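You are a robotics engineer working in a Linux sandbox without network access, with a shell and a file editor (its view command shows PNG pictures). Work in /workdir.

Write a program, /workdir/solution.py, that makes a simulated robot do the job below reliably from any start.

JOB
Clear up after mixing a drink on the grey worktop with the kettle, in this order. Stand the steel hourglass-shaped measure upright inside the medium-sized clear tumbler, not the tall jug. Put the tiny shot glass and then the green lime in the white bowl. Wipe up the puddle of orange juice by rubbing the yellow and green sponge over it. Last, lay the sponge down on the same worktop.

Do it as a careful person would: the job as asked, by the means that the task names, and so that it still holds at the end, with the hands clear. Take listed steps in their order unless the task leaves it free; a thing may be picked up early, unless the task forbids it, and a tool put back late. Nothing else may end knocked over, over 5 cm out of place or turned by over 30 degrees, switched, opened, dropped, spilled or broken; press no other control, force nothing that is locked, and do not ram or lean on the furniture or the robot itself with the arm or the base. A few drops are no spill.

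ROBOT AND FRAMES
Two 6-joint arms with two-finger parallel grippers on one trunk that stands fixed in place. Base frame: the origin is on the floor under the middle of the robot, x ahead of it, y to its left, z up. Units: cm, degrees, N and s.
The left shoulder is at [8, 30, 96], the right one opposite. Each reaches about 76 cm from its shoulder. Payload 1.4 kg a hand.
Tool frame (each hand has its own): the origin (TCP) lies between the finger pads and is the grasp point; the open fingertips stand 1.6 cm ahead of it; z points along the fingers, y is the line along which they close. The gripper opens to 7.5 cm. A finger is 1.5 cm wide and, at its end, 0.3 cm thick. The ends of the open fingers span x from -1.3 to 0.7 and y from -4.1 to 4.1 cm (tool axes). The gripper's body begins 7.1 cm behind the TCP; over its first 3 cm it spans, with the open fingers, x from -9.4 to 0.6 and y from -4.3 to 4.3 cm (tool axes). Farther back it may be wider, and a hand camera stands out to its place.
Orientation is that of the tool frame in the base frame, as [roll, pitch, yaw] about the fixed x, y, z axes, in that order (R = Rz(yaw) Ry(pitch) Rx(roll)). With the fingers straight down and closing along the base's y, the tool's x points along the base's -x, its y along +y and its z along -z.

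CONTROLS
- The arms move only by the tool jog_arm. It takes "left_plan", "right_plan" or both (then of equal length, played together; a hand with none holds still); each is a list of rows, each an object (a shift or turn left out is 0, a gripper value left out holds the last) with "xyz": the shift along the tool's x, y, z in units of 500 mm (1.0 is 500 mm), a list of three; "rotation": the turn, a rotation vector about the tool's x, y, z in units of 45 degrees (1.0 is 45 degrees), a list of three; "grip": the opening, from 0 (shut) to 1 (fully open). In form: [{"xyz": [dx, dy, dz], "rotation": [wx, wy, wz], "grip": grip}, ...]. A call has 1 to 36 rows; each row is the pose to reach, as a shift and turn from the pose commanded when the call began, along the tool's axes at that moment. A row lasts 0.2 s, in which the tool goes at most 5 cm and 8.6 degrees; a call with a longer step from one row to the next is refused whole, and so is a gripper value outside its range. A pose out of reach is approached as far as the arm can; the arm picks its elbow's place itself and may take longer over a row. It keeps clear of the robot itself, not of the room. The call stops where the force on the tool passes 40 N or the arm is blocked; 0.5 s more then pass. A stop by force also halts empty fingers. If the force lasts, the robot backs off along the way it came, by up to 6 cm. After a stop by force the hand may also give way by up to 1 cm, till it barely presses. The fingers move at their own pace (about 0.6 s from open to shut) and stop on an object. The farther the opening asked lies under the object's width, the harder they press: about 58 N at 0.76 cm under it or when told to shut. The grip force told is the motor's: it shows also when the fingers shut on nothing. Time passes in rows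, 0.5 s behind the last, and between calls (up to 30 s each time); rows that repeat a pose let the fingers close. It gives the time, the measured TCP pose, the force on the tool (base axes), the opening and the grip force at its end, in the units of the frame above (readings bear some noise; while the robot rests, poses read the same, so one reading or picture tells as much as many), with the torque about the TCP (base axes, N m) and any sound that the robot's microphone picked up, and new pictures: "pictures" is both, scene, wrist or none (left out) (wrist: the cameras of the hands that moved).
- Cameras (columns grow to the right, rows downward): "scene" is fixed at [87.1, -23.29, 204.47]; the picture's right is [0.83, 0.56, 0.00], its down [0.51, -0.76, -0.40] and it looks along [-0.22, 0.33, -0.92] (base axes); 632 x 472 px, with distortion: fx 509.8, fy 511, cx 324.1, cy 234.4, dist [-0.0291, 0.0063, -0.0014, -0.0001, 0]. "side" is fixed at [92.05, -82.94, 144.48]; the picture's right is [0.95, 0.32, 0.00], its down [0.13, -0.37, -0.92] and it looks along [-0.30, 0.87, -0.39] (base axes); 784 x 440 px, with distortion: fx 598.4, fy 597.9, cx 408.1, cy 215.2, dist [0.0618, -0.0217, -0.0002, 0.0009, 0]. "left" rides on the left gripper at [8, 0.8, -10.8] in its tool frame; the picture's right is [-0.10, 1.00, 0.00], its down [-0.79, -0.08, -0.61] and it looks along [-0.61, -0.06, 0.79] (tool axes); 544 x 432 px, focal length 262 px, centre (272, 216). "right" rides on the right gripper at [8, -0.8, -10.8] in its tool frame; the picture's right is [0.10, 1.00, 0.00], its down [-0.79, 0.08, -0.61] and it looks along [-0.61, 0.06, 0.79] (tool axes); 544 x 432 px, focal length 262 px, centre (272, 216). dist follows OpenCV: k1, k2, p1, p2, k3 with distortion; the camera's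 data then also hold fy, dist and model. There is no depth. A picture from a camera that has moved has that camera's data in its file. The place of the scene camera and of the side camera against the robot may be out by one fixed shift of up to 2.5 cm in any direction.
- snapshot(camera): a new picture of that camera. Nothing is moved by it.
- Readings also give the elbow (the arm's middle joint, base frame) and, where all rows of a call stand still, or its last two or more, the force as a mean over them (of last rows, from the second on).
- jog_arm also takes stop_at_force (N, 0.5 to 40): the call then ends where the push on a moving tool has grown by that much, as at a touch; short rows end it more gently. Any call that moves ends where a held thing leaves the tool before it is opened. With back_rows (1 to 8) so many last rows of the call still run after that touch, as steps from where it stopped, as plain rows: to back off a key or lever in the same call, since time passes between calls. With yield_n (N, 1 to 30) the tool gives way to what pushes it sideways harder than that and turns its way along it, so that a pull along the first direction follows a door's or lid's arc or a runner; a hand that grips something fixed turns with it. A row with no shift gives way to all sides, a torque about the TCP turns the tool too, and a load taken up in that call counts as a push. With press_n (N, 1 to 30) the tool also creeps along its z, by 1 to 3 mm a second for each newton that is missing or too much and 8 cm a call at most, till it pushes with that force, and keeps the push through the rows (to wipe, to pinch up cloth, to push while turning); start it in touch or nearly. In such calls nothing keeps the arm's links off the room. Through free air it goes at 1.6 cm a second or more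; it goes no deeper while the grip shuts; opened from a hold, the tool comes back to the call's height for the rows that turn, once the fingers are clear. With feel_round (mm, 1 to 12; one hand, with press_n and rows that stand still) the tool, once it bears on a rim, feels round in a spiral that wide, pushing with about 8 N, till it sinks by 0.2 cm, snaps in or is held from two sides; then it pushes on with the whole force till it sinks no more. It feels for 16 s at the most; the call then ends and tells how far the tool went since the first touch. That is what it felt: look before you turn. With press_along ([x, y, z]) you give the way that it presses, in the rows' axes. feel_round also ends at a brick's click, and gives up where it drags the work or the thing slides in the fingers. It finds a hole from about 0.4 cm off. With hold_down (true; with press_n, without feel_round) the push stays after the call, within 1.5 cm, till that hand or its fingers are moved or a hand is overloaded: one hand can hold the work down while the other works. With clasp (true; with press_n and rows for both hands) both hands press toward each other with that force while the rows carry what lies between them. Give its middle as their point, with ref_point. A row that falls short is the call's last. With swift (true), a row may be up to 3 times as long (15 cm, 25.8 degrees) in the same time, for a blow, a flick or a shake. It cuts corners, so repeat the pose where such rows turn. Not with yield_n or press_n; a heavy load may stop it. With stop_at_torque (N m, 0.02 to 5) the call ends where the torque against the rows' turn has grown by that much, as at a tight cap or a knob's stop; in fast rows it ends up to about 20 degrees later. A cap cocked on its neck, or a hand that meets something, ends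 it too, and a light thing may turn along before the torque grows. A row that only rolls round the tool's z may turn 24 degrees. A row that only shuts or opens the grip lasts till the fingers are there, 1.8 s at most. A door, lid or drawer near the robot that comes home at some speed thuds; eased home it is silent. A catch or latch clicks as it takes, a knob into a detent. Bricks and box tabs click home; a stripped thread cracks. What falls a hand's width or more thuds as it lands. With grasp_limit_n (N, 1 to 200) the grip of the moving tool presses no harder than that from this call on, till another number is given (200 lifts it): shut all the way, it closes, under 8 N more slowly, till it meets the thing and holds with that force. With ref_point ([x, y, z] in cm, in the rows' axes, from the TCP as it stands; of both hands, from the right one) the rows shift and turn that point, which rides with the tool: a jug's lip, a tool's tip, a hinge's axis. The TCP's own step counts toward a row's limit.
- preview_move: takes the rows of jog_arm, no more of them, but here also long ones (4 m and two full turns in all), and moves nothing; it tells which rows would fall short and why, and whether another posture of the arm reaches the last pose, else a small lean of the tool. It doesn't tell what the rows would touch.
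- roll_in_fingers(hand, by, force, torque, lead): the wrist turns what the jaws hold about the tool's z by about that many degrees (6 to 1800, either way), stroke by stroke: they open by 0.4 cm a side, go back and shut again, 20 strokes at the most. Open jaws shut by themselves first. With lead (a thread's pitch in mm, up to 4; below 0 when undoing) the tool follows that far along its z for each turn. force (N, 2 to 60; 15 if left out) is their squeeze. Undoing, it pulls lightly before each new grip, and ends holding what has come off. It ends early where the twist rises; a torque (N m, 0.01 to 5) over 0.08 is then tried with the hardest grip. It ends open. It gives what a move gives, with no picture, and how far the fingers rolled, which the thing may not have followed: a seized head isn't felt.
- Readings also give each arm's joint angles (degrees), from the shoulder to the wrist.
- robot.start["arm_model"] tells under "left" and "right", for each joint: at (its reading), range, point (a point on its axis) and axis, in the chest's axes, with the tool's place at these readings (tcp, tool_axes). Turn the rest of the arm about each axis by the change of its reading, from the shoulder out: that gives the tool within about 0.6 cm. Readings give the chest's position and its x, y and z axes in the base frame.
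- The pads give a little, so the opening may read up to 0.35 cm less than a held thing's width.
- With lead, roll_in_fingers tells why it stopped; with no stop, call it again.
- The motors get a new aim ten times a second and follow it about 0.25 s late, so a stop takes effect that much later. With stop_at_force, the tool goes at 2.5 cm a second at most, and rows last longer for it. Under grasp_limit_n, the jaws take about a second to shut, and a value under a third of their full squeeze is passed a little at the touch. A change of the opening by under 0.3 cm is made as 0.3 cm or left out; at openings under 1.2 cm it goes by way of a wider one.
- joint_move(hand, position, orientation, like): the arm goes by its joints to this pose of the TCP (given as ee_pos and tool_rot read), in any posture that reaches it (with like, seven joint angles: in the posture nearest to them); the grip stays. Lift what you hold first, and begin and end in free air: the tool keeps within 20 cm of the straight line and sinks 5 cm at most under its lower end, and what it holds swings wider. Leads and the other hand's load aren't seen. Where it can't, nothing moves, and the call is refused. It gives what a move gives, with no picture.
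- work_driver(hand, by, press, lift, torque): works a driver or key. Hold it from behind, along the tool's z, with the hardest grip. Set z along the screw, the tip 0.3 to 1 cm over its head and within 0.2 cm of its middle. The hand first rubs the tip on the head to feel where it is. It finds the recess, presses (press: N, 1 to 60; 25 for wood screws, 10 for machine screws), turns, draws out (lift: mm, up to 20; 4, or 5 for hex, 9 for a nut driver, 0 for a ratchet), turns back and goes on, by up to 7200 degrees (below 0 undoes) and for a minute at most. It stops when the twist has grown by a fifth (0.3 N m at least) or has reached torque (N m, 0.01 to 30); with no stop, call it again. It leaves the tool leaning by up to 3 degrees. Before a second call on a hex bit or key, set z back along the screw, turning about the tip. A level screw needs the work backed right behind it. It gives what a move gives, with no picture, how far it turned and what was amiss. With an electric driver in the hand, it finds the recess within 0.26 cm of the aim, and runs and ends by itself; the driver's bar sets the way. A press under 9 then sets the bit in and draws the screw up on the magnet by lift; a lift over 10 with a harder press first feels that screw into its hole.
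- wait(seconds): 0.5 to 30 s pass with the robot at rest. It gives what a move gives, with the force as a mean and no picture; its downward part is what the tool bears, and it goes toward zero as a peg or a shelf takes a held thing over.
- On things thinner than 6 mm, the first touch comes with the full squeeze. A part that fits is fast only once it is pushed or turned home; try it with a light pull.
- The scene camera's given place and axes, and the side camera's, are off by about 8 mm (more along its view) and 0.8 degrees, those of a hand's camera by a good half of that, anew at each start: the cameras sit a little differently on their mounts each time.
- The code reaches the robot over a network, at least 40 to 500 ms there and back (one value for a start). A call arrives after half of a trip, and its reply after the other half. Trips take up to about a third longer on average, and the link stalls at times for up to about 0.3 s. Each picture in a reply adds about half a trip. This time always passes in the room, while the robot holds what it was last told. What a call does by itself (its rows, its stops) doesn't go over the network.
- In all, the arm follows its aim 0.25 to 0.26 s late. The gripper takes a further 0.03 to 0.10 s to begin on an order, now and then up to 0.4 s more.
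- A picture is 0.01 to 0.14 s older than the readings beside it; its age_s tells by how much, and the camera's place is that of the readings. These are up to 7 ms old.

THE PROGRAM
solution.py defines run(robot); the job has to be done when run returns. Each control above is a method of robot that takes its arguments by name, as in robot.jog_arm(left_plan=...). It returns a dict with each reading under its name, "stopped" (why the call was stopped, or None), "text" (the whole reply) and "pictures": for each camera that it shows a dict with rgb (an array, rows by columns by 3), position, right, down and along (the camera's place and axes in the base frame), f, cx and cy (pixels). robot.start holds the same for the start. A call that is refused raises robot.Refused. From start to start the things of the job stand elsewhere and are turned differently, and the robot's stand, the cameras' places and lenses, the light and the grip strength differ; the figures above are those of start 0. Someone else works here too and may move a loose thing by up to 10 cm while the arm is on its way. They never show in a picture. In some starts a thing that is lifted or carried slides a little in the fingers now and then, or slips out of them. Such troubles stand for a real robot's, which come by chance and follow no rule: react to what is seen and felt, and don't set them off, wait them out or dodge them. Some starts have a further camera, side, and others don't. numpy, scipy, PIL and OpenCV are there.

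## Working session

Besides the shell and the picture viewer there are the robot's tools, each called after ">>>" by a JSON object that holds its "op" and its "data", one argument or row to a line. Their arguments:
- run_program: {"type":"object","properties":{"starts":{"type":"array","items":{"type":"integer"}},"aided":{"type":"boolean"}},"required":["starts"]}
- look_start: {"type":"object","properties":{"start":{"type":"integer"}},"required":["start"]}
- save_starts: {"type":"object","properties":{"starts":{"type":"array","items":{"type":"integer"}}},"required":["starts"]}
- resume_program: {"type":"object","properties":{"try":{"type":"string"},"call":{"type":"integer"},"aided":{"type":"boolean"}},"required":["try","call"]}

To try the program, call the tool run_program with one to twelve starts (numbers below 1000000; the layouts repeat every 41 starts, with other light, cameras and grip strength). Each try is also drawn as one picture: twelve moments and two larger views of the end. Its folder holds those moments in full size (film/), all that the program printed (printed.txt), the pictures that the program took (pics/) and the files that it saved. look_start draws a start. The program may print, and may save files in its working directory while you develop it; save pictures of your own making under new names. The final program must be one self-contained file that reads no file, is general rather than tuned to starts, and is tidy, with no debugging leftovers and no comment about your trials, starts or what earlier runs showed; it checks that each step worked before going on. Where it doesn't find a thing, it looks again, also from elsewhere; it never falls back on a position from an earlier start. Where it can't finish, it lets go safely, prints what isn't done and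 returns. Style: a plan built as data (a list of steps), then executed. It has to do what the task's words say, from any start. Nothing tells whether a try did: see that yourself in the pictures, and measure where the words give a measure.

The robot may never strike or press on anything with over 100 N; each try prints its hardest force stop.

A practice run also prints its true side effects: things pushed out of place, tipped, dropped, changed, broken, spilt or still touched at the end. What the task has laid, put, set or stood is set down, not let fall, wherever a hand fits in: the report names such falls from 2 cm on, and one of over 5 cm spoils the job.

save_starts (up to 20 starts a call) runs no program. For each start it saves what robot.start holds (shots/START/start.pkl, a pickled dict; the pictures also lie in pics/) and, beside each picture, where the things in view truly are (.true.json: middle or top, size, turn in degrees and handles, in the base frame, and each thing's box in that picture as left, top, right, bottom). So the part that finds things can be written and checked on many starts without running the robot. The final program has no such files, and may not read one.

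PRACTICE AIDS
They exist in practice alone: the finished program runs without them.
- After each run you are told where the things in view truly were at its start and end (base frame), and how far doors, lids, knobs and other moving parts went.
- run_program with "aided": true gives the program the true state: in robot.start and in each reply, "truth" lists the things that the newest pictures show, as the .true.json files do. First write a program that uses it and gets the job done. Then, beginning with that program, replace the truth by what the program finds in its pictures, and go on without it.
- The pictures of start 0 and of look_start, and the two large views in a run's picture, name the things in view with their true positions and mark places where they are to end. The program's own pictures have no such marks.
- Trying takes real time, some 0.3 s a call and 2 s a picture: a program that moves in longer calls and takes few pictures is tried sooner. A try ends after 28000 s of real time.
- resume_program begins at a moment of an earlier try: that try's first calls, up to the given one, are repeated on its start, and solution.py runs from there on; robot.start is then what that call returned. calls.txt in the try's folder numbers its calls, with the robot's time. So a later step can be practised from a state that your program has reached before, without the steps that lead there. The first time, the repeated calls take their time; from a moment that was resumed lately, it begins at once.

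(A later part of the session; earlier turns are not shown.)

```bash
cd /workdir; cat src/h_job.py
```

```text
# -------------------------------------------------------------------------------------------- goals

def in_tumbler(job):
    """In the middle of its floor, or a little nearer and higher where the reach demands it."""
    tumbler, (floor, _) = job.world.thing("tumbler"), HOLLOWS["tumbler"][0]
    shifts = grid([0, -0.6], [0], [0, 0.8])
    return Goal(tumbler.foot + UP * floor + shifts, 3.5 * abs(shifts).sum(1), TOP + tumbler.height + 1.8, (0, -4, 4), "tumbler")


def at_side_of_bowl(job):
    """On the bowl's floor, at the side that leaves the most room for setting the lime down."""
    bowl = job.world.thing("bowl")
    feet = bowl.foot + UP * HOLLOWS["bowl"][0][0] + 1.7 * compass(round_angles(8))
    if job.lime_costs is None:
        planner, costs = Planner(job.world, "lime"), []
        for foot in feet:
            glass = planner.things["shot glass"] = Thing("shot glass", foot, np.eye(3))
            costs.append(min(planner.grasp(job.world.thing("lime"), low_in_bowl(job, glass)).cost, 25))
        job.lime_costs = 0.7 * (np.array(costs) - min(costs))
    return Goal(feet, job.lime_costs, TOP + bowl.height + 2.0, (0, -4, 4), "bowl")


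def low_in_bowl(job, glass=None):
    """Against the bowl's wall, as low as it goes without pushing the shot glass."""
    bowl, glass = job.world.thing("bowl"), glass or job.world.thing("shot glass")
    columns = bowl.foot + (np.arange(2.4, 4.3, 0.3)[:, None, None] * compass(round_angles(24))).reshape(-1, 3)
    middles = columns[:, None] + np.outer(np.arange(3.3, 9, 0.1), UP)
    lowest = middles[np.arange(len(middles)), (bowl.distance(middles) > LIME[2] + 0.1).argmax(1)]
    axis = glass.world(np.outer(np.linspace(0, glass.height, 5), UP))
    overlap = np.maximum(LIME[2] + radius("shot glass") + 0.2 - apart(lowest[:, None], axis).min(1), 0)
    best = np.argsort(3 * lowest[:, 2] + 8 * overlap)[:20]
    middles = np.vstack([lowest[best] + UP * lift for lift in (0.0, 0.5, 1.1, 2.0)])
    costs = np.interp(middles[:, 2] - TOP, [3.3, 5.2, 9], [0, 5.7, 28]) + 8 * np.tile(overlap[best], 4)
    return Goal(middles - UP * LIME[2], costs - costs.min(), TOP + bowl.height + 2.5, (0, -15, 15, -30, 30), "bowl")


def on_puddle(job):
    middle = job.world.thing("puddle").foot if "puddle" in job.world.things else job.wet.mean(0)
    shifts = np.vstack([np.zeros(3), 1.5 * compass(round_angles(6))])
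    return Goal(middle + shifts, np.linalg.norm(shifts, axis=1), TOP + 3.0, strokes=2.2 * compass(round_angles(12)))


def free_spots(job, name, near):
    """Bare places in the front part of the worktop, the nearer to a point the better."""
    worktop, room = job.world.thing("worktop"), 7.0 if name == "sponge" else 5.5
    feet = worktop.world(grid(np.arange(room, 20, 3), np.arange(room + 1 - WORKTOP[1], -12, 3), [0]))
    clear = np.min([apart(feet, job.spill) - 4] + [thing.distance(feet + 3 * UP) for thing in job.world.standing()
                                                   if thing.name not in ("worktop", "puddle", name)], axis=0)
    costs = np.where(clear > room, apart(feet, near) / 12 + np.maximum(room + 3 - clear, 0) / 2, np.inf)
    best = np.argsort(costs)[:min(np.isfinite(costs).sum(), 60)]
    return Goal(feet[best], costs[best], TOP + 3.0)


def on_worktop(job):
    return free_spots(job, "sponge", job.sponge_home)


# ---------------------------------------------------------------------------------------------- job

class Job:
    """The skills that the steps are made of."""

    PARKED = np.array([0, -38, 108, 62, 90, 0.0])
    LOOKOUTS = np.array([[0, -10, 88, 72, 90, 0], [12, 8, 70, 66, 100, 15.0]])      # turret angles from the target
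    PRESS = 1.5                              # how far below the worktop the sponge is aimed while it wipes
    LOOSE = ("measure", "tumbler", "shot glass", "bowl", "lime", "sponge")

    def __init__(self, robot):
        self.robot, self.reply = robot, robot.start
        self.world = World(robot.start)
        self.eyes = Eyes(self.world)
        self.arms = {hand: Arm(self, hand) for hand in HANDS}
        self.scene = Lens(robot.start["pictures"]["scene"])
        self.sponge_home = self.spill = self.wet = self.lime_costs = None
        self.wipes = self.troubles = 0
        self.doubtful = []                   # what the overhead camera has last seen poorly

    # ---- looking

    def view(self, camera):
        self.arms[camera if camera in HANDS else "left"].jog(
            [{"xyz": [0, 0, 0]}], pictures="wrist" if camera in HANDS else "scene")
        return self.eyes.open(self.reply, camera)

    def look(self, camera):
        return self.eyes.follow(self.view(camera))

    def in_place(self, hand, name):
        """Whether the overhead camera or a hand's camera shows a thing where it is expected."""
        far, near = self.look("scene"), self.look(hand)
        for other in self.LOOSE:
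            if other != name and self.troubles == 0 and far.get(other, 1) < 0.1 and other not in self.doubtful:
                raise Trouble(f"the {other} is not where it was")
        return near.get(name, 0) > 0.4 or far.get(name, 0) > 0.55

    def make_sure(self, arm, name):
        """Check that a thing has not been moved, from a step back if the hand is in the way."""
        if self.in_place(arm.hand, name):
            return
        pose, thing = arm.pose, self.world.thing(name)
        sight = np.array([thing.world(UP * thing.height), self.scene.place])
        arm.travel(Planner(self.world).step_back(arm.hand, pose, arm.gap, sight))
        if not self.in_place(arm.hand, name) and self.troubles < 3:
            raise Trouble(f"the {name} is not where it was")
        arm.travel(pose)

    def missing(self):
        known = set(self.world.things) - self.world.unseen
        return [name for name in Eyes.ORDER if name not in known and (name != "puddle" or self.wet is None)]

    def scan(self, camera):
        """Track what a picture shows, and search it for the things that are missing or seen poorly."""
        view = self.view(camera)
        scores = self.eyes.follow(view, self.LOOSE)
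        doubtful = [name for name in self.LOOSE if scores.get(name, 1) < World.SEEN[name] + 0.15]
        if camera == "scene":
            self.doubtful = doubtful
        doubtful = [name for name in doubtful if name in self.doubtful]
        if doubtful or self.missing():
            self.eyes.find(view, doubtful + self.missing(), scores)
        if camera == "scene" and "shot glass" in self.world.unseen and is_home(self, "shot glass"):
            self.eyes.find_toppled(view, "shot glass")

    def tour(self, hand):
        """Look over the worktop from a hand's camera. The arm learns its errors by that too."""
        arm = self.arms[hand]
        middle = np.mean([thing.foot for thing in self.world.standing()], axis=0) * [1, 0.5, 1]
        for joints in self.LOOKOUTS + [-arm.kinematics.side * bearing(middle - arm.kinematics.foot), 0, 0, 0, 0, 0]:
            arm.travel(self.world.pose_at(hand, joints))
            self.scan(hand)
        self.park(hand)

    def survey(self):
        """Get the free hands out of the way and see how things stand."""
        free = [hand for hand in HANDS if not self.world.load(hand)]
        self.park(*free)
        self.scan("scene")
        if len(free) == len(HANDS):
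            for hand in free:
                if self.missing():
                    self.tour(hand)
            for name in list(self.world.unseen):
                self.world.forget(name)

    def find_all(self):
        """Lift both hands clear and find everything."""
        for hand, arm in self.arms.items():
            if not self.parked(hand):
                arm.move([(arm.pose[0] - [3.5, 0, 0], arm.pose[1])], 0.8)
                arm.rise(max(TOP + 13 - arm.pose[0][2], 1))
                arm.move([self.world.pose_at(hand, self.PARKED)], gap=GAP)
        self.scan("scene")
        for hand in HANDS:
            self.tour(hand)
        self.spill, self.sponge_home = self.world.thing("puddle").foot, self.world.thing("sponge").foot

    # ---- handling

    def parked(self, hand):
        return np.linalg.norm(self.arms[hand].pose[0] - self.world.pose_at(hand, self.PARKED)[0]) < 4

    def park(self, *hands):
        for hand in hands:
            if not self.parked(hand):
                self.arms[hand].travel(self.world.pose_at(hand, self.PARKED))

    def fetch(self, name, goal):
        """Take a thing in a way that suits the goal, by way of another spot if need be. Returns the arm."""
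        if name in self.world.holders:
            arm = self.arms[self.world.holders[name]]
            if Planner(self.world).set_down(arm.hand, self.world.load(arm.hand), goal(self)).hand:
                return arm
            self.put_aside(arm)
        move = Planner(self.world, name).grasp(self.world.thing(name), goal(self))
        if move.cost > 12:
            stopover = self.stopover(name, goal, move.cost)
            if stopover:
                self.set_down(self.take(name, stopover[0]), lambda job: stopover[1])
                move = Planner(self.world, name).grasp(self.world.thing(name), goal(self))
        if not move.hand:
            raise Trouble(f"the {name} cannot be reached")
        return self.take(name, move)

    def stopover(self, name, goal, limit):
        """A grasp and a spot where a thing can be put down and taken anew for the goal, or None."""
        planner, thing = Planner(self.world, name), self.world.thing(name)
        spots = free_spots(self, name, self.world.thing("worktop").world([8, 0, 0]) * [1, 0, 1])
        best = None
        for foot in spots.feet[:30:3]:
            radials = [bearing(foot - arm.foot) for arm in planner.arms.values()]
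            for yaw in radials if GRIPS[name].skews else [0.0]:
                via = Goal(foot[None], np.zeros(1), spots.entry, (0, -15, 15, -30, 30) if name == "lime" else (0,),
                           yaws=yaw + np.add.outer([0, 180], [0, -12, 12]).ravel() if GRIPS[name].skews else None)
                first = planner.grasp(thing, via)
                if first.cost < limit:
                    cost = first.cost + planner.grasp(Thing(name, foot, turn(UP * yaw)), goal(self)).cost
                    if cost < limit:
                        best, limit = (first, via), cost
            if limit < 10:
                break
        return best

    def take(self, name, move):
        arm, grip = self.arms[move.hand], GRIPS[name]
        self.park(*(hand for hand in HANDS if hand != move.hand))

        def grasp_pose():
            thing = self.world.thing(name)
            axes = thing.axes @ move.held.axes.T
            place = thing.foot - axes @ move.held.foot
            if np.linalg.norm(place - move.place) > 2.0:
                raise Trouble(f"the {name} has been moved")
            return place, axes

        arm.travel(arm.stand_off(move.place, move.axes), grip.opening)
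        self.make_sure(arm, name)
        arm.settle(arm.stand_off(*grasp_pose(), 0.6), 0.3)
        self.look(move.hand)
        arm.settle(grasp_pose())
        held = seen_from(self.world.thing(name), *arm.pose)
        arm.grip(0, grip.force)
        if not grip.fits(arm.gap):
            raise Trouble(f"the fingers did not close on the {name}")
        held.foot[1] -= held.world(UP * grip.seats[0][0])[1]
        self.world.put(held, 0.6, move.hand)
        arm.withdraw()
        self.look(move.hand)
        return arm

    def plan_set_down(self, arm, goal, near=None):
        move = Planner(self.world).set_down(arm.hand, self.world.load(arm.hand), goal, near=near)
        if not move.hand:
            raise Trouble(f"the {self.world.load(arm.hand).name} cannot be brought to the {goal.support}")
        return move

    def bring(self, arm, goal):
        """Carry a load down to just above its goal, aiming anew at each look. Returns the move."""
        entry, move = goal(self).entry, None
        for check in (lambda: self.make_sure(arm, goal(self).support), lambda: self.look(arm.hand)):
            move = self.plan_set_down(arm, goal(self), move)
            arm.travel(next(zip(*move.way_down(entry))))
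            check()
        move = self.plan_set_down(arm, goal(self), move)
        path = list(zip(*move.way_down(entry)))
        if np.linalg.norm(path[0][0] - arm.pose[0]) > 2.0:
            arm.travel(path[0])
        arm.settle(path[0], 0.4)
        arm.move(path[1:5], 1.5)
        arm.settle(path[5])
        return move

    def set_down(self, arm, goal):
        move = self.bring(arm, goal)
        arm.move([(move.place, move.axes)], 0.7, learn=False)
        held, (place, axes) = move.held, arm.pose
        foot = place + axes @ held.world(held.pivot) - held.pivot
        foot[2] = (move.place + move.axes @ held.world(held.pivot) - held.pivot)[2]
        self.world.put(Thing(held.name, foot, turn(UP * bearing(axes @ held.axes[:, 0]))), 0.4)
        self.world.unseen.add(held.name)
        arm.grip(GAP if held.name == "sponge" else GRIPS[held.name].width + 0.8)
        arm.withdraw()

    def put_aside(self, arm):
        spots = free_spots(self, self.world.load(arm.hand).name, arm.pose[0])
        self.set_down(arm, lambda job: spots)

    def make_way(self, arm, point):
        """Hold a load over a bare spot, where the arm does not hide a point from the overhead camera."""
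        spots = free_spots(self, self.world.load(arm.hand).name, arm.pose[0])
        spots.sight = np.array([point, self.scene.place])
        arm.travel(next(zip(*self.plan_set_down(arm, spots).way_down(spots.entry))))

    # ---- the steps' actions

    def carry(self, name, goal):
        self.set_down(self.fetch(name, goal), goal)

    def wipe(self, name, goal):
        """Rub the sponge round on what is wet, then step aside and see what is left."""
        arm = self.fetch(name, goal)
        move = self.bring(arm, goal)
        if self.wet is None:
            self.wet = self.world.thing("puddle").foot[None]
            self.world.forget("puddle")
        planner, circle = Planner(self.world), unit(goal(self).strokes)
        widths = np.full(len(circle), 2.2)
        for width in (2.7, 3.2, 3.7):
            widths[planner.stroke_costs(move, width * circle) < planner.stroke_costs(move, 0 * circle) + 1.5] = width
        wide = circle * widths[:, None]
        strokes = np.vstack([np.zeros(3), 0.5 * wide, wide, wide[:1], wide[::-1], 0.5 * wide[::-1], np.zeros(3)])
        pressed = move.place - self.PRESS * (UP + 0.5 * unit(move.axes[:, 2] * [1, 1, 0]))      # the wrist gives way forward
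        poses = [(pressed + stroke, move.axes) for stroke in strokes] + [(move.place + 3 * UP, move.axes)]
        arm.move(poses, 1.6, learn=False)
        self.make_way(arm, self.spill)
        cells = self.spill + grid(np.arange(-9, 9.1, 0.3), np.arange(-9, 9.1, 0.3), [0])
        cells = cells[(apart(cells, self.spill) < 9) & (self.world.thing("worktop").own(cells)[:, 0] > 1)]
        self.wipes += 1
        seen, wet = self.eyes.juice(self.view("scene"), cells)
        self.wet = cells[wet | (~seen & (apart(cells, self.spill) < 2.5))]

    # ---- troubles

    def recover(self, step):
        """Get the hands clear after a trouble, and find out how things stand."""
        for hand, arm in self.arms.items():
            load = self.world.load(hand)
            if load and not arm.holding:
                self.world.forget(load.name)
            if arm.holding:
                place, axes = arm.pose
                foot = place + axes @ load.foot
                inside = [thing.height for thing in self.world.standing()
                          if thing.name in HOLLOWS and apart(foot, thing.foot) < radius(thing.name) + 2]
                arm.rise(max(TOP + max(inside, default=0) + 2.5 - foot[2], 0.5))
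                self.make_way(arm, step.goal(self).feet[0])
            elif not self.parked(hand):
                if arm.gripping and arm.gap > 1.2:
                    arm.grip(arm.gap + 1.5)
                arm.withdraw()
                arm.rise(max(TOP + 16 - arm.pose[0][2], 0.5))
        self.survey()

    def perform(self, step):
        """Do a step and check it, with fresh tries after troubles. Returns whether it is done."""
        troubled, self.troubles = False, 0
        for _ in range(7):
            try:
                if troubled:
                    self.recover(step)
                if not step.done(self, step.thing):
                    step.action(self, step.thing, step.goal)
                    self.survey()
                if step.done(self, step.thing):
                    return True
                troubled = False
            except (Trouble, self.robot.Refused) as trouble:
                print(f"{step.words}: {trouble}")
                troubled, self.troubles = True, self.troubles + 1
        return False

    def give_up(self):
        """Set down whatever is held and draw the hands back."""
        for hand, arm in self.arms.items():
            try:
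                if arm.holding:
                    self.put_aside(arm)
                self.park(hand)
            except (Trouble, self.robot.Refused) as trouble:
                print(f"The {hand} hand stays where it is: {trouble}")


# --------------------------------------------------------------------------------------------- plan

def all_found(job, name):
    return job.spill is not None


def is_down(job, name):
    return name in job.world.things and name not in job.world.holders


def is_home(job, name):
    home = Eyes.HOMES[name]
    return is_down(job, name) and is_down(job, home) and within(job.world.thing(name).foot, job.world.thing(home))


def is_dry(job, name):
    """No juice is left but, after more than one go, a speck."""
    return job.wipes > 0 and len(job.wet) <= 6 * (job.wipes - 1)


def is_put_away(job, name):
    return job.wipes > 0 and is_down(job, name)


@dataclass
class Step:
    words: str
    action: callable
    thing: str
    goal: callable
    done: callable


PLAN = [
    Step("find the things", lambda job, name, goal: job.find_all(), None, None, all_found),
    Step("stand the measure in the tumbler", Job.carry, "measure", in_tumbler, is_home),
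    Step("put the shot glass in the bowl", Job.carry, "shot glass", at_side_of_bowl, is_home),
    Step("put the lime in the bowl", Job.carry, "lime", low_in_bowl, is_home),
    Step("wipe up the puddle", Job.wipe, "sponge", on_puddle, is_dry),
    Step("lay the sponge on the worktop", Job.carry, "sponge", on_worktop, is_put_away),
]


def run(robot):
    job = Job(robot)
    if not all(job.perform(step) for step in PLAN):
        job.give_up()
    for step in PLAN:
        if not step.done(job, step.thing):
            print("Not done:", step.words)
```

```bash
cd /workdir; cat src/a_base.py src/b_pictures.py
```

```text
"""Clear up after mixing a drink.

The overhead camera finds the things. One filter fuses their outlines in the overhead and hand
pictures, and so learns the places of the things, the errors of the camera mounts and the errors of
the joint readings together. Every grasp and every set-down is chosen among many hand attitudes by
reach and clearance, aimed with a close look, and checked afterwards. Units: cm, degrees, N.
"""
import copy
from dataclasses import dataclass
from functools import lru_cache

import cv2
import numpy as np
from scipy.spatial.transform import Rotation

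# ------------------------------------------------------------------------------------------ shapes

TOP = 91.0                                   # height of the worktop
WORKTOP = (59.6, 74.9)                       # its depth, and its width from the wall to the sink
PROFILES = {                                 # round things: (height, radius) from foot to rim
    "measure": [(0, 1.9), (3.7, 0.82), (8.8, 2.15)],
    "tumbler": [(0, 3.55), (8.8, 3.95)],
    "shot glass": [(0, 1.8), (6.0, 2.38)],
    "bowl": [(0, 3.4), (0.7, 3.5), (2, 5.3), (3, 6.15), (4, 6.8), (5, 7.15), (6.8, 7.45)],
    "mug": [(0, 3.9), (9.5, 3.95)],
    "kettle": [(0, 8.95), (2.3, 8.95), (2.4, 7.9), (21.3, 5.9)],
}
HOLLOWS = {                                  # inner walls, from the floor to the rim
    "tumbler": [(1.5, 3.35), (8.8, 3.7)],
    "bowl": [(0.9, 3.2), (2, 4.7), (3, 5.6), (4, 6.35), (5, 6.8), (6.8, 7.1)],
}
SWITCH = -60.0                               # where the kettle's switch is, from its handle
BOXES = {                                    # other parts: (yaw, middle, half sizes)
    "kettle": [(0, (9.6, 0, 12.5), (3.6, 1.3, 7.5)), (SWITCH, (10.2, 0, 3.6), (2.2, 1.4, 1.2))],
    "mug": [(0, (5.6, 0, 5.2), (2.1, 0.8, 3.3))],
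    "sponge": [(0, (0, 0, 1.6), (4.5, 3.0, 1.6))],
}
LIME = np.array([2.85, 2.37, 2.37])          # half axes
SPONGE = np.array([4.6, 3.1, 1.6])           # half sizes
SPONGE_PAD = 0.65                            # thickness of its green side
GAP = 7.5                                    # the gripper's full opening
FINGER_EDGE = np.array([                     # a finger's outline in the hand camera; y from its pad
    [0.95, 1.84, -4.79], [0.69, 0.70, -1.30], [0.59, 0.27, 1.55], [0.51, 0, 1.50],
    [-0.55, 0.03, 1.51], [-1.62, 0.01, 0.27], [-2.96, 0.09, -1.24]])
HANDS = ("left", "right")
UP = np.array([0.0, 0.0, 1.0])


class Trouble(Exception):
    """Something is not as the step expected; the step may be tried anew."""


def unit(v):
    v = np.asarray(v, float)
    return v / (np.linalg.norm(v, axis=-1, keepdims=True) + 1e-12)


def turn(vector):
    """Rotation matrices of rotation vectors."""
    return Rotation.from_rotvec(np.reshape(vector, (-1, 3)), degrees=True).as_matrix().reshape(np.shape(vector) + (3,))


def turn_of(matrix):
    """Rotation vector of a rotation matrix."""
    return Rotation.from_matrix(matrix).as_rotvec(degrees=True)


def apply(matrices, vectors):
    return np.einsum("...ij,...j->...i", matrices, vectors)


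def attitude(heading, lean, roll=0.0):
    """Tool axes with the fingers leaning from straight down toward a heading."""
    angles = np.stack(np.broadcast_arrays(heading, 180.0 - np.asarray(lean), roll), -1)
    return Rotation.from_euler("ZYZ", angles, degrees=True).as_matrix()


def compass(angle):
    a = np.radians(angle)
    return np.stack([np.cos(a), np.sin(a), np.zeros_like(a)], -1)


def bearing(v):
    return np.degrees(np.arctan2(v[..., 1], v[..., 0]))


def round_angles(count):
    return np.linspace(0, 360, count, endpoint=False)


def grid(*axes):
    return np.stack(np.meshgrid(*axes, indexing="ij"), -1).reshape(-1, len(axes))


def tool_pose(reply, hand):
    axes = Rotation.from_euler("xyz", reply[hand + "_tool_rot"], degrees=True).as_matrix()
    return np.array(reply[hand + "_ee_pos"], float), axes


# -------------------------------------------------------------------------------------- kinematics

class Kinematics:
    """One arm: a turret, three parallel hinges, a sideways wrist hinge and a roll."""

    def __init__(self, start, hand):
        model, used = start["arm_model"][hand], [0, 1, 3, 4, 5, 6]
        chest = np.array(start["chest position"])
        self.points = points = np.array(model["point"])[used] + chest
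        self.axes = axes = unit(np.array(model["axis"])[used])
        self.at = np.array(model["at"])[used]
        self.range = np.array(model["range"])[used]
        self.tcp = np.array(model["tcp"]) + chest
        self.tool = Rotation.from_matrix(np.array(model["tool_axes"]).T).as_matrix()
        self.side = -np.sign(axes[0, 2])
        self.foot = points[0] * [1, 1, 0] + points[1, 2] * UP
        self.offset = np.linalg.norm(points[1] - self.foot)
        wrist = points[5] + axes[5] * ((points[4] - points[5]) @ axes[5])
        links = np.diff([points[1], points[2], points[3], wrist], axis=0)
        self.upper, self.fore, self.palm = np.linalg.norm(links, axis=1)
        self.wrist = self.tool.T @ (wrist - self.tcp)
        self.bend = self.at[2] - np.degrees(np.arccos(unit(links[0]) @ unit(links[1])))

    def forward(self, joints):
        """The tool's place and axes. Takes arrays of postures too."""
        place, axes = self.tcp, self.tool
        for k in reversed(range(6)):
            rotation = turn(self.axes[k] * (joints[..., k, None] - self.at[k]))
            place, axes = self.points[k] + apply(rotation, place - self.points[k]), rotation @ axes
        return place, axes

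    def inverse(self, place, axes):
        """Joint angles, and the reach (cm) that is left over. Takes arrays of poses too."""
        wrist = place + axes @ self.wrist - self.foot
        swing = bearing(wrist)
        out, across, fingers = compass(swing), compass(swing + 90), axes[..., :, 2]
        pitch = np.arctan2((fingers * out).sum(-1), fingers[..., 2]) % (2 * np.pi)
        r = (wrist * out).sum(-1) - self.offset - self.palm * np.sin(pitch)
        h = wrist[..., 2] - self.palm * np.cos(pitch)
        span = np.hypot(r, h)
        cosine = (span ** 2 - self.upper ** 2 - self.fore ** 2) / (2 * self.upper * self.fore)
        elbow = np.arccos(np.clip(cosine, -1, 1))
        shoulder = np.arctan2(r, h) - np.arctan2(self.fore * np.sin(elbow),
                                                 self.upper + self.fore * np.cos(elbow))
        elbow = elbow + np.radians(self.bend)
        sideways = np.pi / 2 + self.side * np.arcsin(np.clip((fingers * across).sum(-1), -1, 1))
        level = out * np.cos(pitch)[..., None] - UP * np.sin(pitch)[..., None]
        roll = -self.side * np.arctan2((np.cross(level, axes[..., :, 0]) * fingers).sum(-1),
                                       (level * axes[..., :, 0]).sum(-1))
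        joints = np.stack([np.radians(-self.side * swing), shoulder, elbow,
                           pitch - shoulder - elbow, sideways, roll], -1)
        return np.degrees(joints), self.upper + self.fore - span

    def spare(self, place, axes, errors, shift):
        """Room left to the limits of reach and of the joints (4 degrees count as 1 cm), truly and as read."""
        rooms = []
        for target, offsets in ((place, 0), (place - shift, errors)):
            joints, reach = self.inverse(target, axes)
            rooms += [reach, np.minimum(joints - offsets - self.range[:, 0], self.range[:, 1] + offsets - joints).min(-1) / 4]
        return np.min(rooms, axis=0)

    @lru_cache(16)
    def nudges(self, joints):
        """Turns of the joints that shift the tool by 1 cm along each base axis and keep its attitude."""
        place, axes = self.forward(joints + 0.01 * np.eye(7, 6, -1))
        rates = np.hstack([np.degrees(place[1:] - place[0]) / 100, turn_of(axes[1:] @ axes[0].T)]) / 0.01
        return np.degrees(rates @ np.linalg.inv(rates.T @ rates + 0.012 ** 2 * np.eye(6)))[:, :3] / 100

    def skeleton(self, joints):
        """Shoulder, elbow, end of the forearm and wrist."""
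        out = compass(-self.side * joints[..., 0])
        pitches = np.radians(np.cumsum(joints[..., 1:4], -1) - [0, self.bend, 0])
        points = [self.foot + self.offset * out]
        for k, length in enumerate((self.upper, self.fore, self.palm)):
            pitch = pitches[..., k, None]
            points.append(points[-1] + length * (out * np.sin(pitch) + UP * np.cos(pitch)))
        return np.stack(points, -2)


# ---------------------------------------------------------------------------------------- pictures

class Lens:
    """A camera's place, axes and optics."""

    def __init__(self, picture):
        self.place = np.array(picture["position"], float)
        axes = np.array([picture["right"], picture["down"], picture["along"]], float).T
        self.axes = Rotation.from_matrix(axes).as_matrix()
        self.focal = np.array([picture["f"], picture.get("fy", picture["f"])])
        self.centre = np.array([picture["cx"], picture["cy"]]) - 0.5
        self.dist = np.array(picture.get("dist", np.zeros(5)), float)

    def at(self, place, axes):
        lens = copy.copy(self)
        lens.place, lens.axes = place, axes
        return lens

    def depth(self, points):
        return (points - self.place) @ self.axes[:, 2]

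    def project(self, points):
        local = (points - self.place) @ self.axes
        flat = np.clip(local[..., :2] / np.maximum(local[..., 2:], 0.1), -3, 3)
        if self.dist.any():
            k1, k2, p1, p2, k3 = self.dist
            x, y = flat[..., 0], flat[..., 1]
            r2 = x * x + y * y
            gain = 1 + r2 * (k1 + r2 * (k2 + r2 * k3))
            flat = np.stack([x * gain + 2 * p1 * x * y + p2 * (r2 + 2 * x * x),
                             y * gain + p1 * (r2 + 2 * y * y) + 2 * p2 * x * y], -1)
        return flat * self.focal + self.centre


def sample(image, pixels):
    """Interpolated image values at an array of pixels."""
    flat = np.asarray(pixels, np.float32).reshape(-1, 2)
    rows = np.pad(flat, ((0, -len(flat) % 512), (0, 0))).reshape(-1, 512, 2)
    values = cv2.remap(image, rows, None, cv2.INTER_LINEAR, borderMode=cv2.BORDER_REPLICATE)
    return values.reshape((-1,) + image.shape[2:])[:len(flat)].reshape(pixels.shape[:-1] + image.shape[2:])


def blur(image, sigma):
    return cv2.GaussianBlur(image, (0, 0), sigma)


def disc(radius):
    return cv2.getStructuringElement(cv2.MORPH_ELLIPSE, (2 * radius + 1, 2 * radius + 1))


class View:
    """One picture with the readings beside it, and its brightness and colour maps."""

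    def __init__(self, reply, camera):
        picture = reply["pictures"][camera]
        self.camera, self.reply, self.lens = camera, reply, Lens(picture)
        self.log = np.log(np.asarray(picture["rgb"], np.float32) + 6)
        self.size = np.array(self.log.shape[1::-1])
        self.maps, self.slopes = {}, {}

    def balance(self, pixels):
        """Express brightness and colours against the grey found at these pixels."""
        pixels = pixels[self.shows(pixels)]
        red, green, blue = np.moveaxis(self.log, -1, 0)
        raw = np.stack([self.log.mean(-1), red - green, blue - green], -1)
        grey = np.median(sample(raw, pixels) if len(pixels) > 30 else raw[::8, ::8].reshape(-1, 3), 0)
        light, red, blue = np.moveaxis(raw - grey, -1, 0)
        lit = np.clip(light + 2.0, 0, 0.6) / 0.6
        self.maps = {
            "light": np.ascontiguousarray(light),
            "lime": lit * np.clip(-blue / 1.1 - 3 * np.maximum(red, 0) - 2 * np.maximum(0.5 * blue - red, 0), 0, 1),
            "green": lit * np.clip((0.16 * blue - red) / 0.5, 0, 1),
            "orange": lit * np.clip((red + 0.3 * blue) / 0.14, 0, 1) * np.clip(-blue / 0.1, 0, 1),
            "cream": lit * np.clip(-blue / 0.14, 0, 1) * np.clip((blue + 0.55) / 0.2, 0, 1),
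        }
        self.slopes = {}

    def shows(self, pixels, margin=3):
        return ((pixels > margin) & (pixels < self.size - 1 - margin)).all(-1)

    def slope(self, name):
        """Gradient of a map; for 'glass', the structure tensor of the brightness."""
        if name not in self.slopes:
            image = blur(self.maps["light"], 0.6) if name == "glass" else blur(self.maps[name], 0.9)
            gx, gy = cv2.Sobel(image, -1, 1, 0) / 8, cv2.Sobel(image, -1, 0, 1) / 8
            self.slopes[name] = (blur(np.dstack([gx * gx - gy * gy, 2 * gx * gy, gx * gx + gy * gy]), 1.0)
                                 if name == "glass" else np.dstack([gx, gy]))
        return self.slopes[name]

    def edge(self, kind, pixels, normals):
        """Strength (1 is a fair edge) of an edge of this kind, across these outward normals."""
        nx, ny = normals[..., 0], normals[..., 1]
        if kind == "outer":                  # the outermost among the edges in glass or bright steel
            here, *beyond = (np.tanh(self.edge("glass", pixels + step * normals, normals) / 2) for step in (0, 4, 7))
            return 3 * (here - 0.65 * np.maximum(np.max(beyond, 0), 0))
        if kind == "glass":
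            tensor = sample(self.slope("glass"), pixels)
            across = tensor[..., 0] * (nx * nx - ny * ny) + tensor[..., 1] * 2 * nx * ny
            return (np.sqrt(np.maximum(tensor[..., 2] + across, 0) / 2)
                    - np.sqrt(np.maximum(tensor[..., 2] - across, 0) / 2)) / 0.012
        name, scale = {"bright": ("light", -0.03), "dark": ("light", 0.04)}.get(kind, (kind, -0.08))
        slope = sample(self.slope(name), pixels)
        return (slope[..., 0] * nx + slope[..., 1] * ny) / scale


# ------------------------------------------------------------------------------------------ things

@dataclass
class Thing:
    """A thing with its foot's middle at `foot`, and its own axes."""
    name: str
    foot: np.ndarray
    axes: np.ndarray
    border: np.ndarray = None                # a puddle's shape

    def world(self, points):
        return self.foot + np.asarray(points, float) @ self.axes.T

    def own(self, points):
        return (points - self.foot) @ self.axes

    @property
    def yaw(self):
        return bearing(self.axes[:, 0])

    @property
    def height(self):
        if self.name in PROFILES:
            return PROFILES[self.name][-1][0]
        return {"lime": 2 * LIME[2], "sponge": 2 * SPONGE[2]}.get(self.name, 0.0)

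    @property
    def pivot(self):
        """The point about which it may be turned as it is set down."""
        return UP * LIME[2] * (self.name == "lime")

    def hulls(self):
        """Convex point sets that make up the thing's body."""
        spokes = compass(round_angles(16))
        if self.name == "lime":
            return [self.world(np.vstack([(spokes * np.cos(a) + UP * np.sin(a)) * LIME + UP * LIME[2]
                                          for a in np.radians([-75, -35, 0, 35, 75])]))]
        rings = [self.world(spokes * r + UP * z) for z, r in PROFILES.get(self.name, [])]
        corners = grid(np.linspace(-1, 1, 4), [-1, 0, 1], [-1, 1])
        return ([np.vstack(pair) for pair in zip(rings, rings[1:])] +
                [self.world((middle + corners * half) @ turn(UP * yaw).T)
                 for yaw, middle, half in BOXES.get(self.name, [])])

    def distance(self, points):
        """How far points are from the thing (negative inside it)."""
        own = self.own(points)
        if self.name == "worktop":
            x, y, z = np.moveaxis(own, -1, 0)
            return np.minimum(np.maximum(-x, z), np.minimum(np.maximum(-x - 4, -y), WORKTOP[0] - x))
        if self.name == "lime":
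            return (np.linalg.norm((own - UP * LIME[2]) / LIME, axis=-1) - 1) * LIME[2]
        result = np.full(own.shape[:-1], np.inf)
        if self.name in PROFILES:
            table = section(self.name)
            rows = np.clip((own[..., 2] + 10) * 20 + 0.5, 0, len(table) - 1).astype(int)
            result = table[rows, np.minimum(np.hypot(own[..., 0], own[..., 1]) * 20 + 0.5, 399).astype(int)]
        for yaw, middle, half in BOXES.get(self.name, []):
            excess = abs(own @ turn(UP * yaw) - middle) - half
            result = np.minimum(result, np.linalg.norm(np.maximum(excess, 0), axis=-1) + np.minimum(excess.max(-1), 0))
        return result

    def outline(self, eye):
        """Edges seen from `eye`, as (kind, points, tangents, outward directions)."""
        eye = self.own(eye)
        if self.name == "worktop":
            along = np.linspace(0, 1, 24)[:, None]
            depth, width = WORKTOP
            edges = [("bright", [depth, -22, 0] - along * [0, width - 22, 0], [0, 1, 0], [1, 0, 0])]
            if eye[2] > 60:
                edges.append(("bright", along * [0.6 * depth, 0, 0], [1, 0, 0], [0, 1, 0]))
        elif self.name == "puddle":
            tangents = unit(np.roll(self.border, -1, 0) - np.roll(self.border, 1, 0))
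            edges = [("orange", self.border, tangents, np.cross(tangents, UP))]
        elif self.name == "sponge":
            edges = [("green", *sponge_border(eye))]
        elif self.name == "lime":
            edges = [("lime", *lime_border(eye))]
        else:
            edges = round_edges(self.name, eye)
        return [(kind, self.world(points), np.broadcast_to(tangents, points.shape) @ self.axes.T,
                 np.broadcast_to(out, points.shape) @ self.axes.T)
                for kind, points, tangents, out in edges if len(points)]


@lru_cache(None)
def section(name):
    """Distances to a round thing, by height (from 10 cm below it) and radius, in steps of 0.5 mm."""
    inner = HOLLOWS.get(name, PROFILES[name][-1:])
    polygon = np.array([(0, 0)] + PROFILES[name] + inner[::-1] + [(inner[0][0], 0)])
    body = cv2.fillPoly(np.zeros((900, 400), np.uint8), [np.int32(np.round((polygon[:, ::-1] + [0, 10]) * 20))], 1)
    outside, inside = (cv2.distanceTransform(mask, cv2.DIST_L2, cv2.DIST_MASK_PRECISE) for mask in (1 - body, body))
    return (outside - inside) / 20


def sponge_border(eye):
    """The border of the green pad: its lower edge on the sides that face the eye."""
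    points, out = [], []
    for normal, count in (([1, 0, 0], 7), ([-1, 0, 0], 7), ([0, 1, 0], 10), ([0, -1, 0], 10)):
        along, middle = np.cross(UP, normal) * (SPONGE - 0.8), normal * SPONGE
        height = 2 * SPONGE[2] - (SPONGE_PAD if (eye - middle) @ normal > 0 else 0.1)
        points.append(middle + UP * height + np.linspace(-1, 1, count)[:, None] * along)
        out.append(np.tile(normal, (count, 1)))
    return np.vstack(points), np.cross(UP, np.vstack(out)), np.vstack(out)


def lime_border(eye):
    sight = (eye - UP * LIME[2]) / LIME
    near = 1 / np.linalg.norm(sight)
    u = unit(np.cross(sight, [1, 0.3, 0]) + np.cross(sight, UP) * 3)
    out = compass(round_angles(48)) @ np.array([u, np.cross(unit(sight), u), 0 * u])
    points = unit(sight) * near + out * np.sqrt(max(1 - near ** 2, 0))
    return points * LIME + UP * LIME[2], np.cross(unit(sight), out) * LIME, out * LIME


def round_edges(name, eye):
    profile = np.array(PROFILES[name])
    height, radius = profile[-1]
    slope = (eye[2] - height) / np.hypot(*eye[:2])
    spokes = compass(round_angles(48 if radius > 3 else 32))
    if eye[2] < height:                      # from below, only the near side of the rim shows
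        spokes = compass(bearing(eye) + np.linspace(-70, 70, 20))
    side_kind = "glass" if name == "tumbler" else "outer"
    dark = slope > {"measure": 0.25, "shot glass": 1.5}.get(name, np.inf)
    kind = "bright" if name == "bowl" else "dark" if dark else side_kind
    radius -= 0.1 * (name == "tumbler")
    edges = [(kind, spokes * radius + UP * height, np.cross(UP, spokes), spokes + 20 * UP * (eye[2] < height))]
    if slope < 1.5 and name != "bowl":
        z = np.linspace(0.6, height - 0.4, 12)
        r = np.interp(z, *profile.T)
        flare = (np.interp(z + 0.05, *profile.T) - r) / 0.05
        cosine = (r + flare * (eye[2] - z)) / np.hypot(*eye[:2])
        z, r, flare, cosine = (v[abs(cosine) < 0.95, None] for v in (z, r, flare, cosine))
        for side in (-1, 1):
            out = compass(bearing(eye) + side * np.degrees(np.arccos(cosine[:, 0])))
            edges.append((side_kind, out * r + UP * z, out * flare + UP, out))
        out = compass(bearing(eye) + np.linspace(-55, 55, 16))
        edges.append((side_kind, out * profile[0, 1], np.cross(UP, out), out - UP))
    return edges


def finger_outline(gap):
    """The fingers' edges in the tool frame, in the form of Thing.outline."""
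    edges = []
    for side in (-1, 1):
        corners = (FINGER_EDGE + [0, gap / 2, 0]) * [1, side, 1]
        points = np.vstack([a + (b - a) * (np.arange(n)[:, None] + 0.5) / n
                            for a, b, n in zip(corners, corners[1:], (6, 6, 2, 5, 4, 5))])
        tangents = np.repeat(unit(np.diff(corners, axis=0)), (6, 6, 2, 5, 4, 5), axis=0)
        edges.append(("dark", points, tangents, points - [-0.3, side * (gap / 2 + 0.15), -3.0]))
    return edges


@lru_cache(None)
def hand_balls(gap):
    """Balls that fill the hand with its camera, as rows of x, y, z (tool frame) and radius."""
    finger = [(1.35, 0.18, (0.4, -0.4)), (0.0, 0.27, (0.35, -0.6, -1.5)), (-1.3, 0.38, (0.3, -1.2, -2.6)),
              (-3.0, 0.65, (0.2, -2.0, -4.3)), (-4.8, 0.95, (0.0, -3.0, -6.2)), (-6.5, 1.3, (-0.3, -4.0, -7.6))]
    balls = [(x, side * (gap / 2 + r), z, r) for z, r, xs in finger for x in xs for side in (-1, 1)]
    edge = np.vstack([np.linspace(FINGER_EDGE[1], FINGER_EDGE[0], 6, endpoint=False), [[1, 2, -5.3], [1, 2.3, -6]]])
    balls += [(x - 0.3, side * (gap / 2 + y - 0.3), z, 0.35) for x, y, z in edge for side in (-1, 1)]
    balls += [(x, y, -8.7, 3.0) for x in (-1.8, -7.0) for y in (-2.5, 2.5)]
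    balls += [(-4.4, 0, -13, 4.0), (-9, 0, -17, 4.0), (1.5, 0, -12, 1.4), (5, 0, -12, 1.4), (9, 0, -12, 2.3)]
    return np.array(balls)


def hand_hulls(gap):
    """Convex point sets that make up the hand, in the tool frame."""
    hulls = [grid([-9.4, 0.9], [-5, 5], [-10, -6])]
    for side in (-1, 1):
        for part in (FINGER_EDGE[1:], np.vstack([FINGER_EDGE[[0, 1, 6]], [[1, 2.6, -7], [-8.7, 0, -6]]])):
            hulls.append((part + [0, gap / 2, 0]) * [1, side, 1])
    return hulls
```

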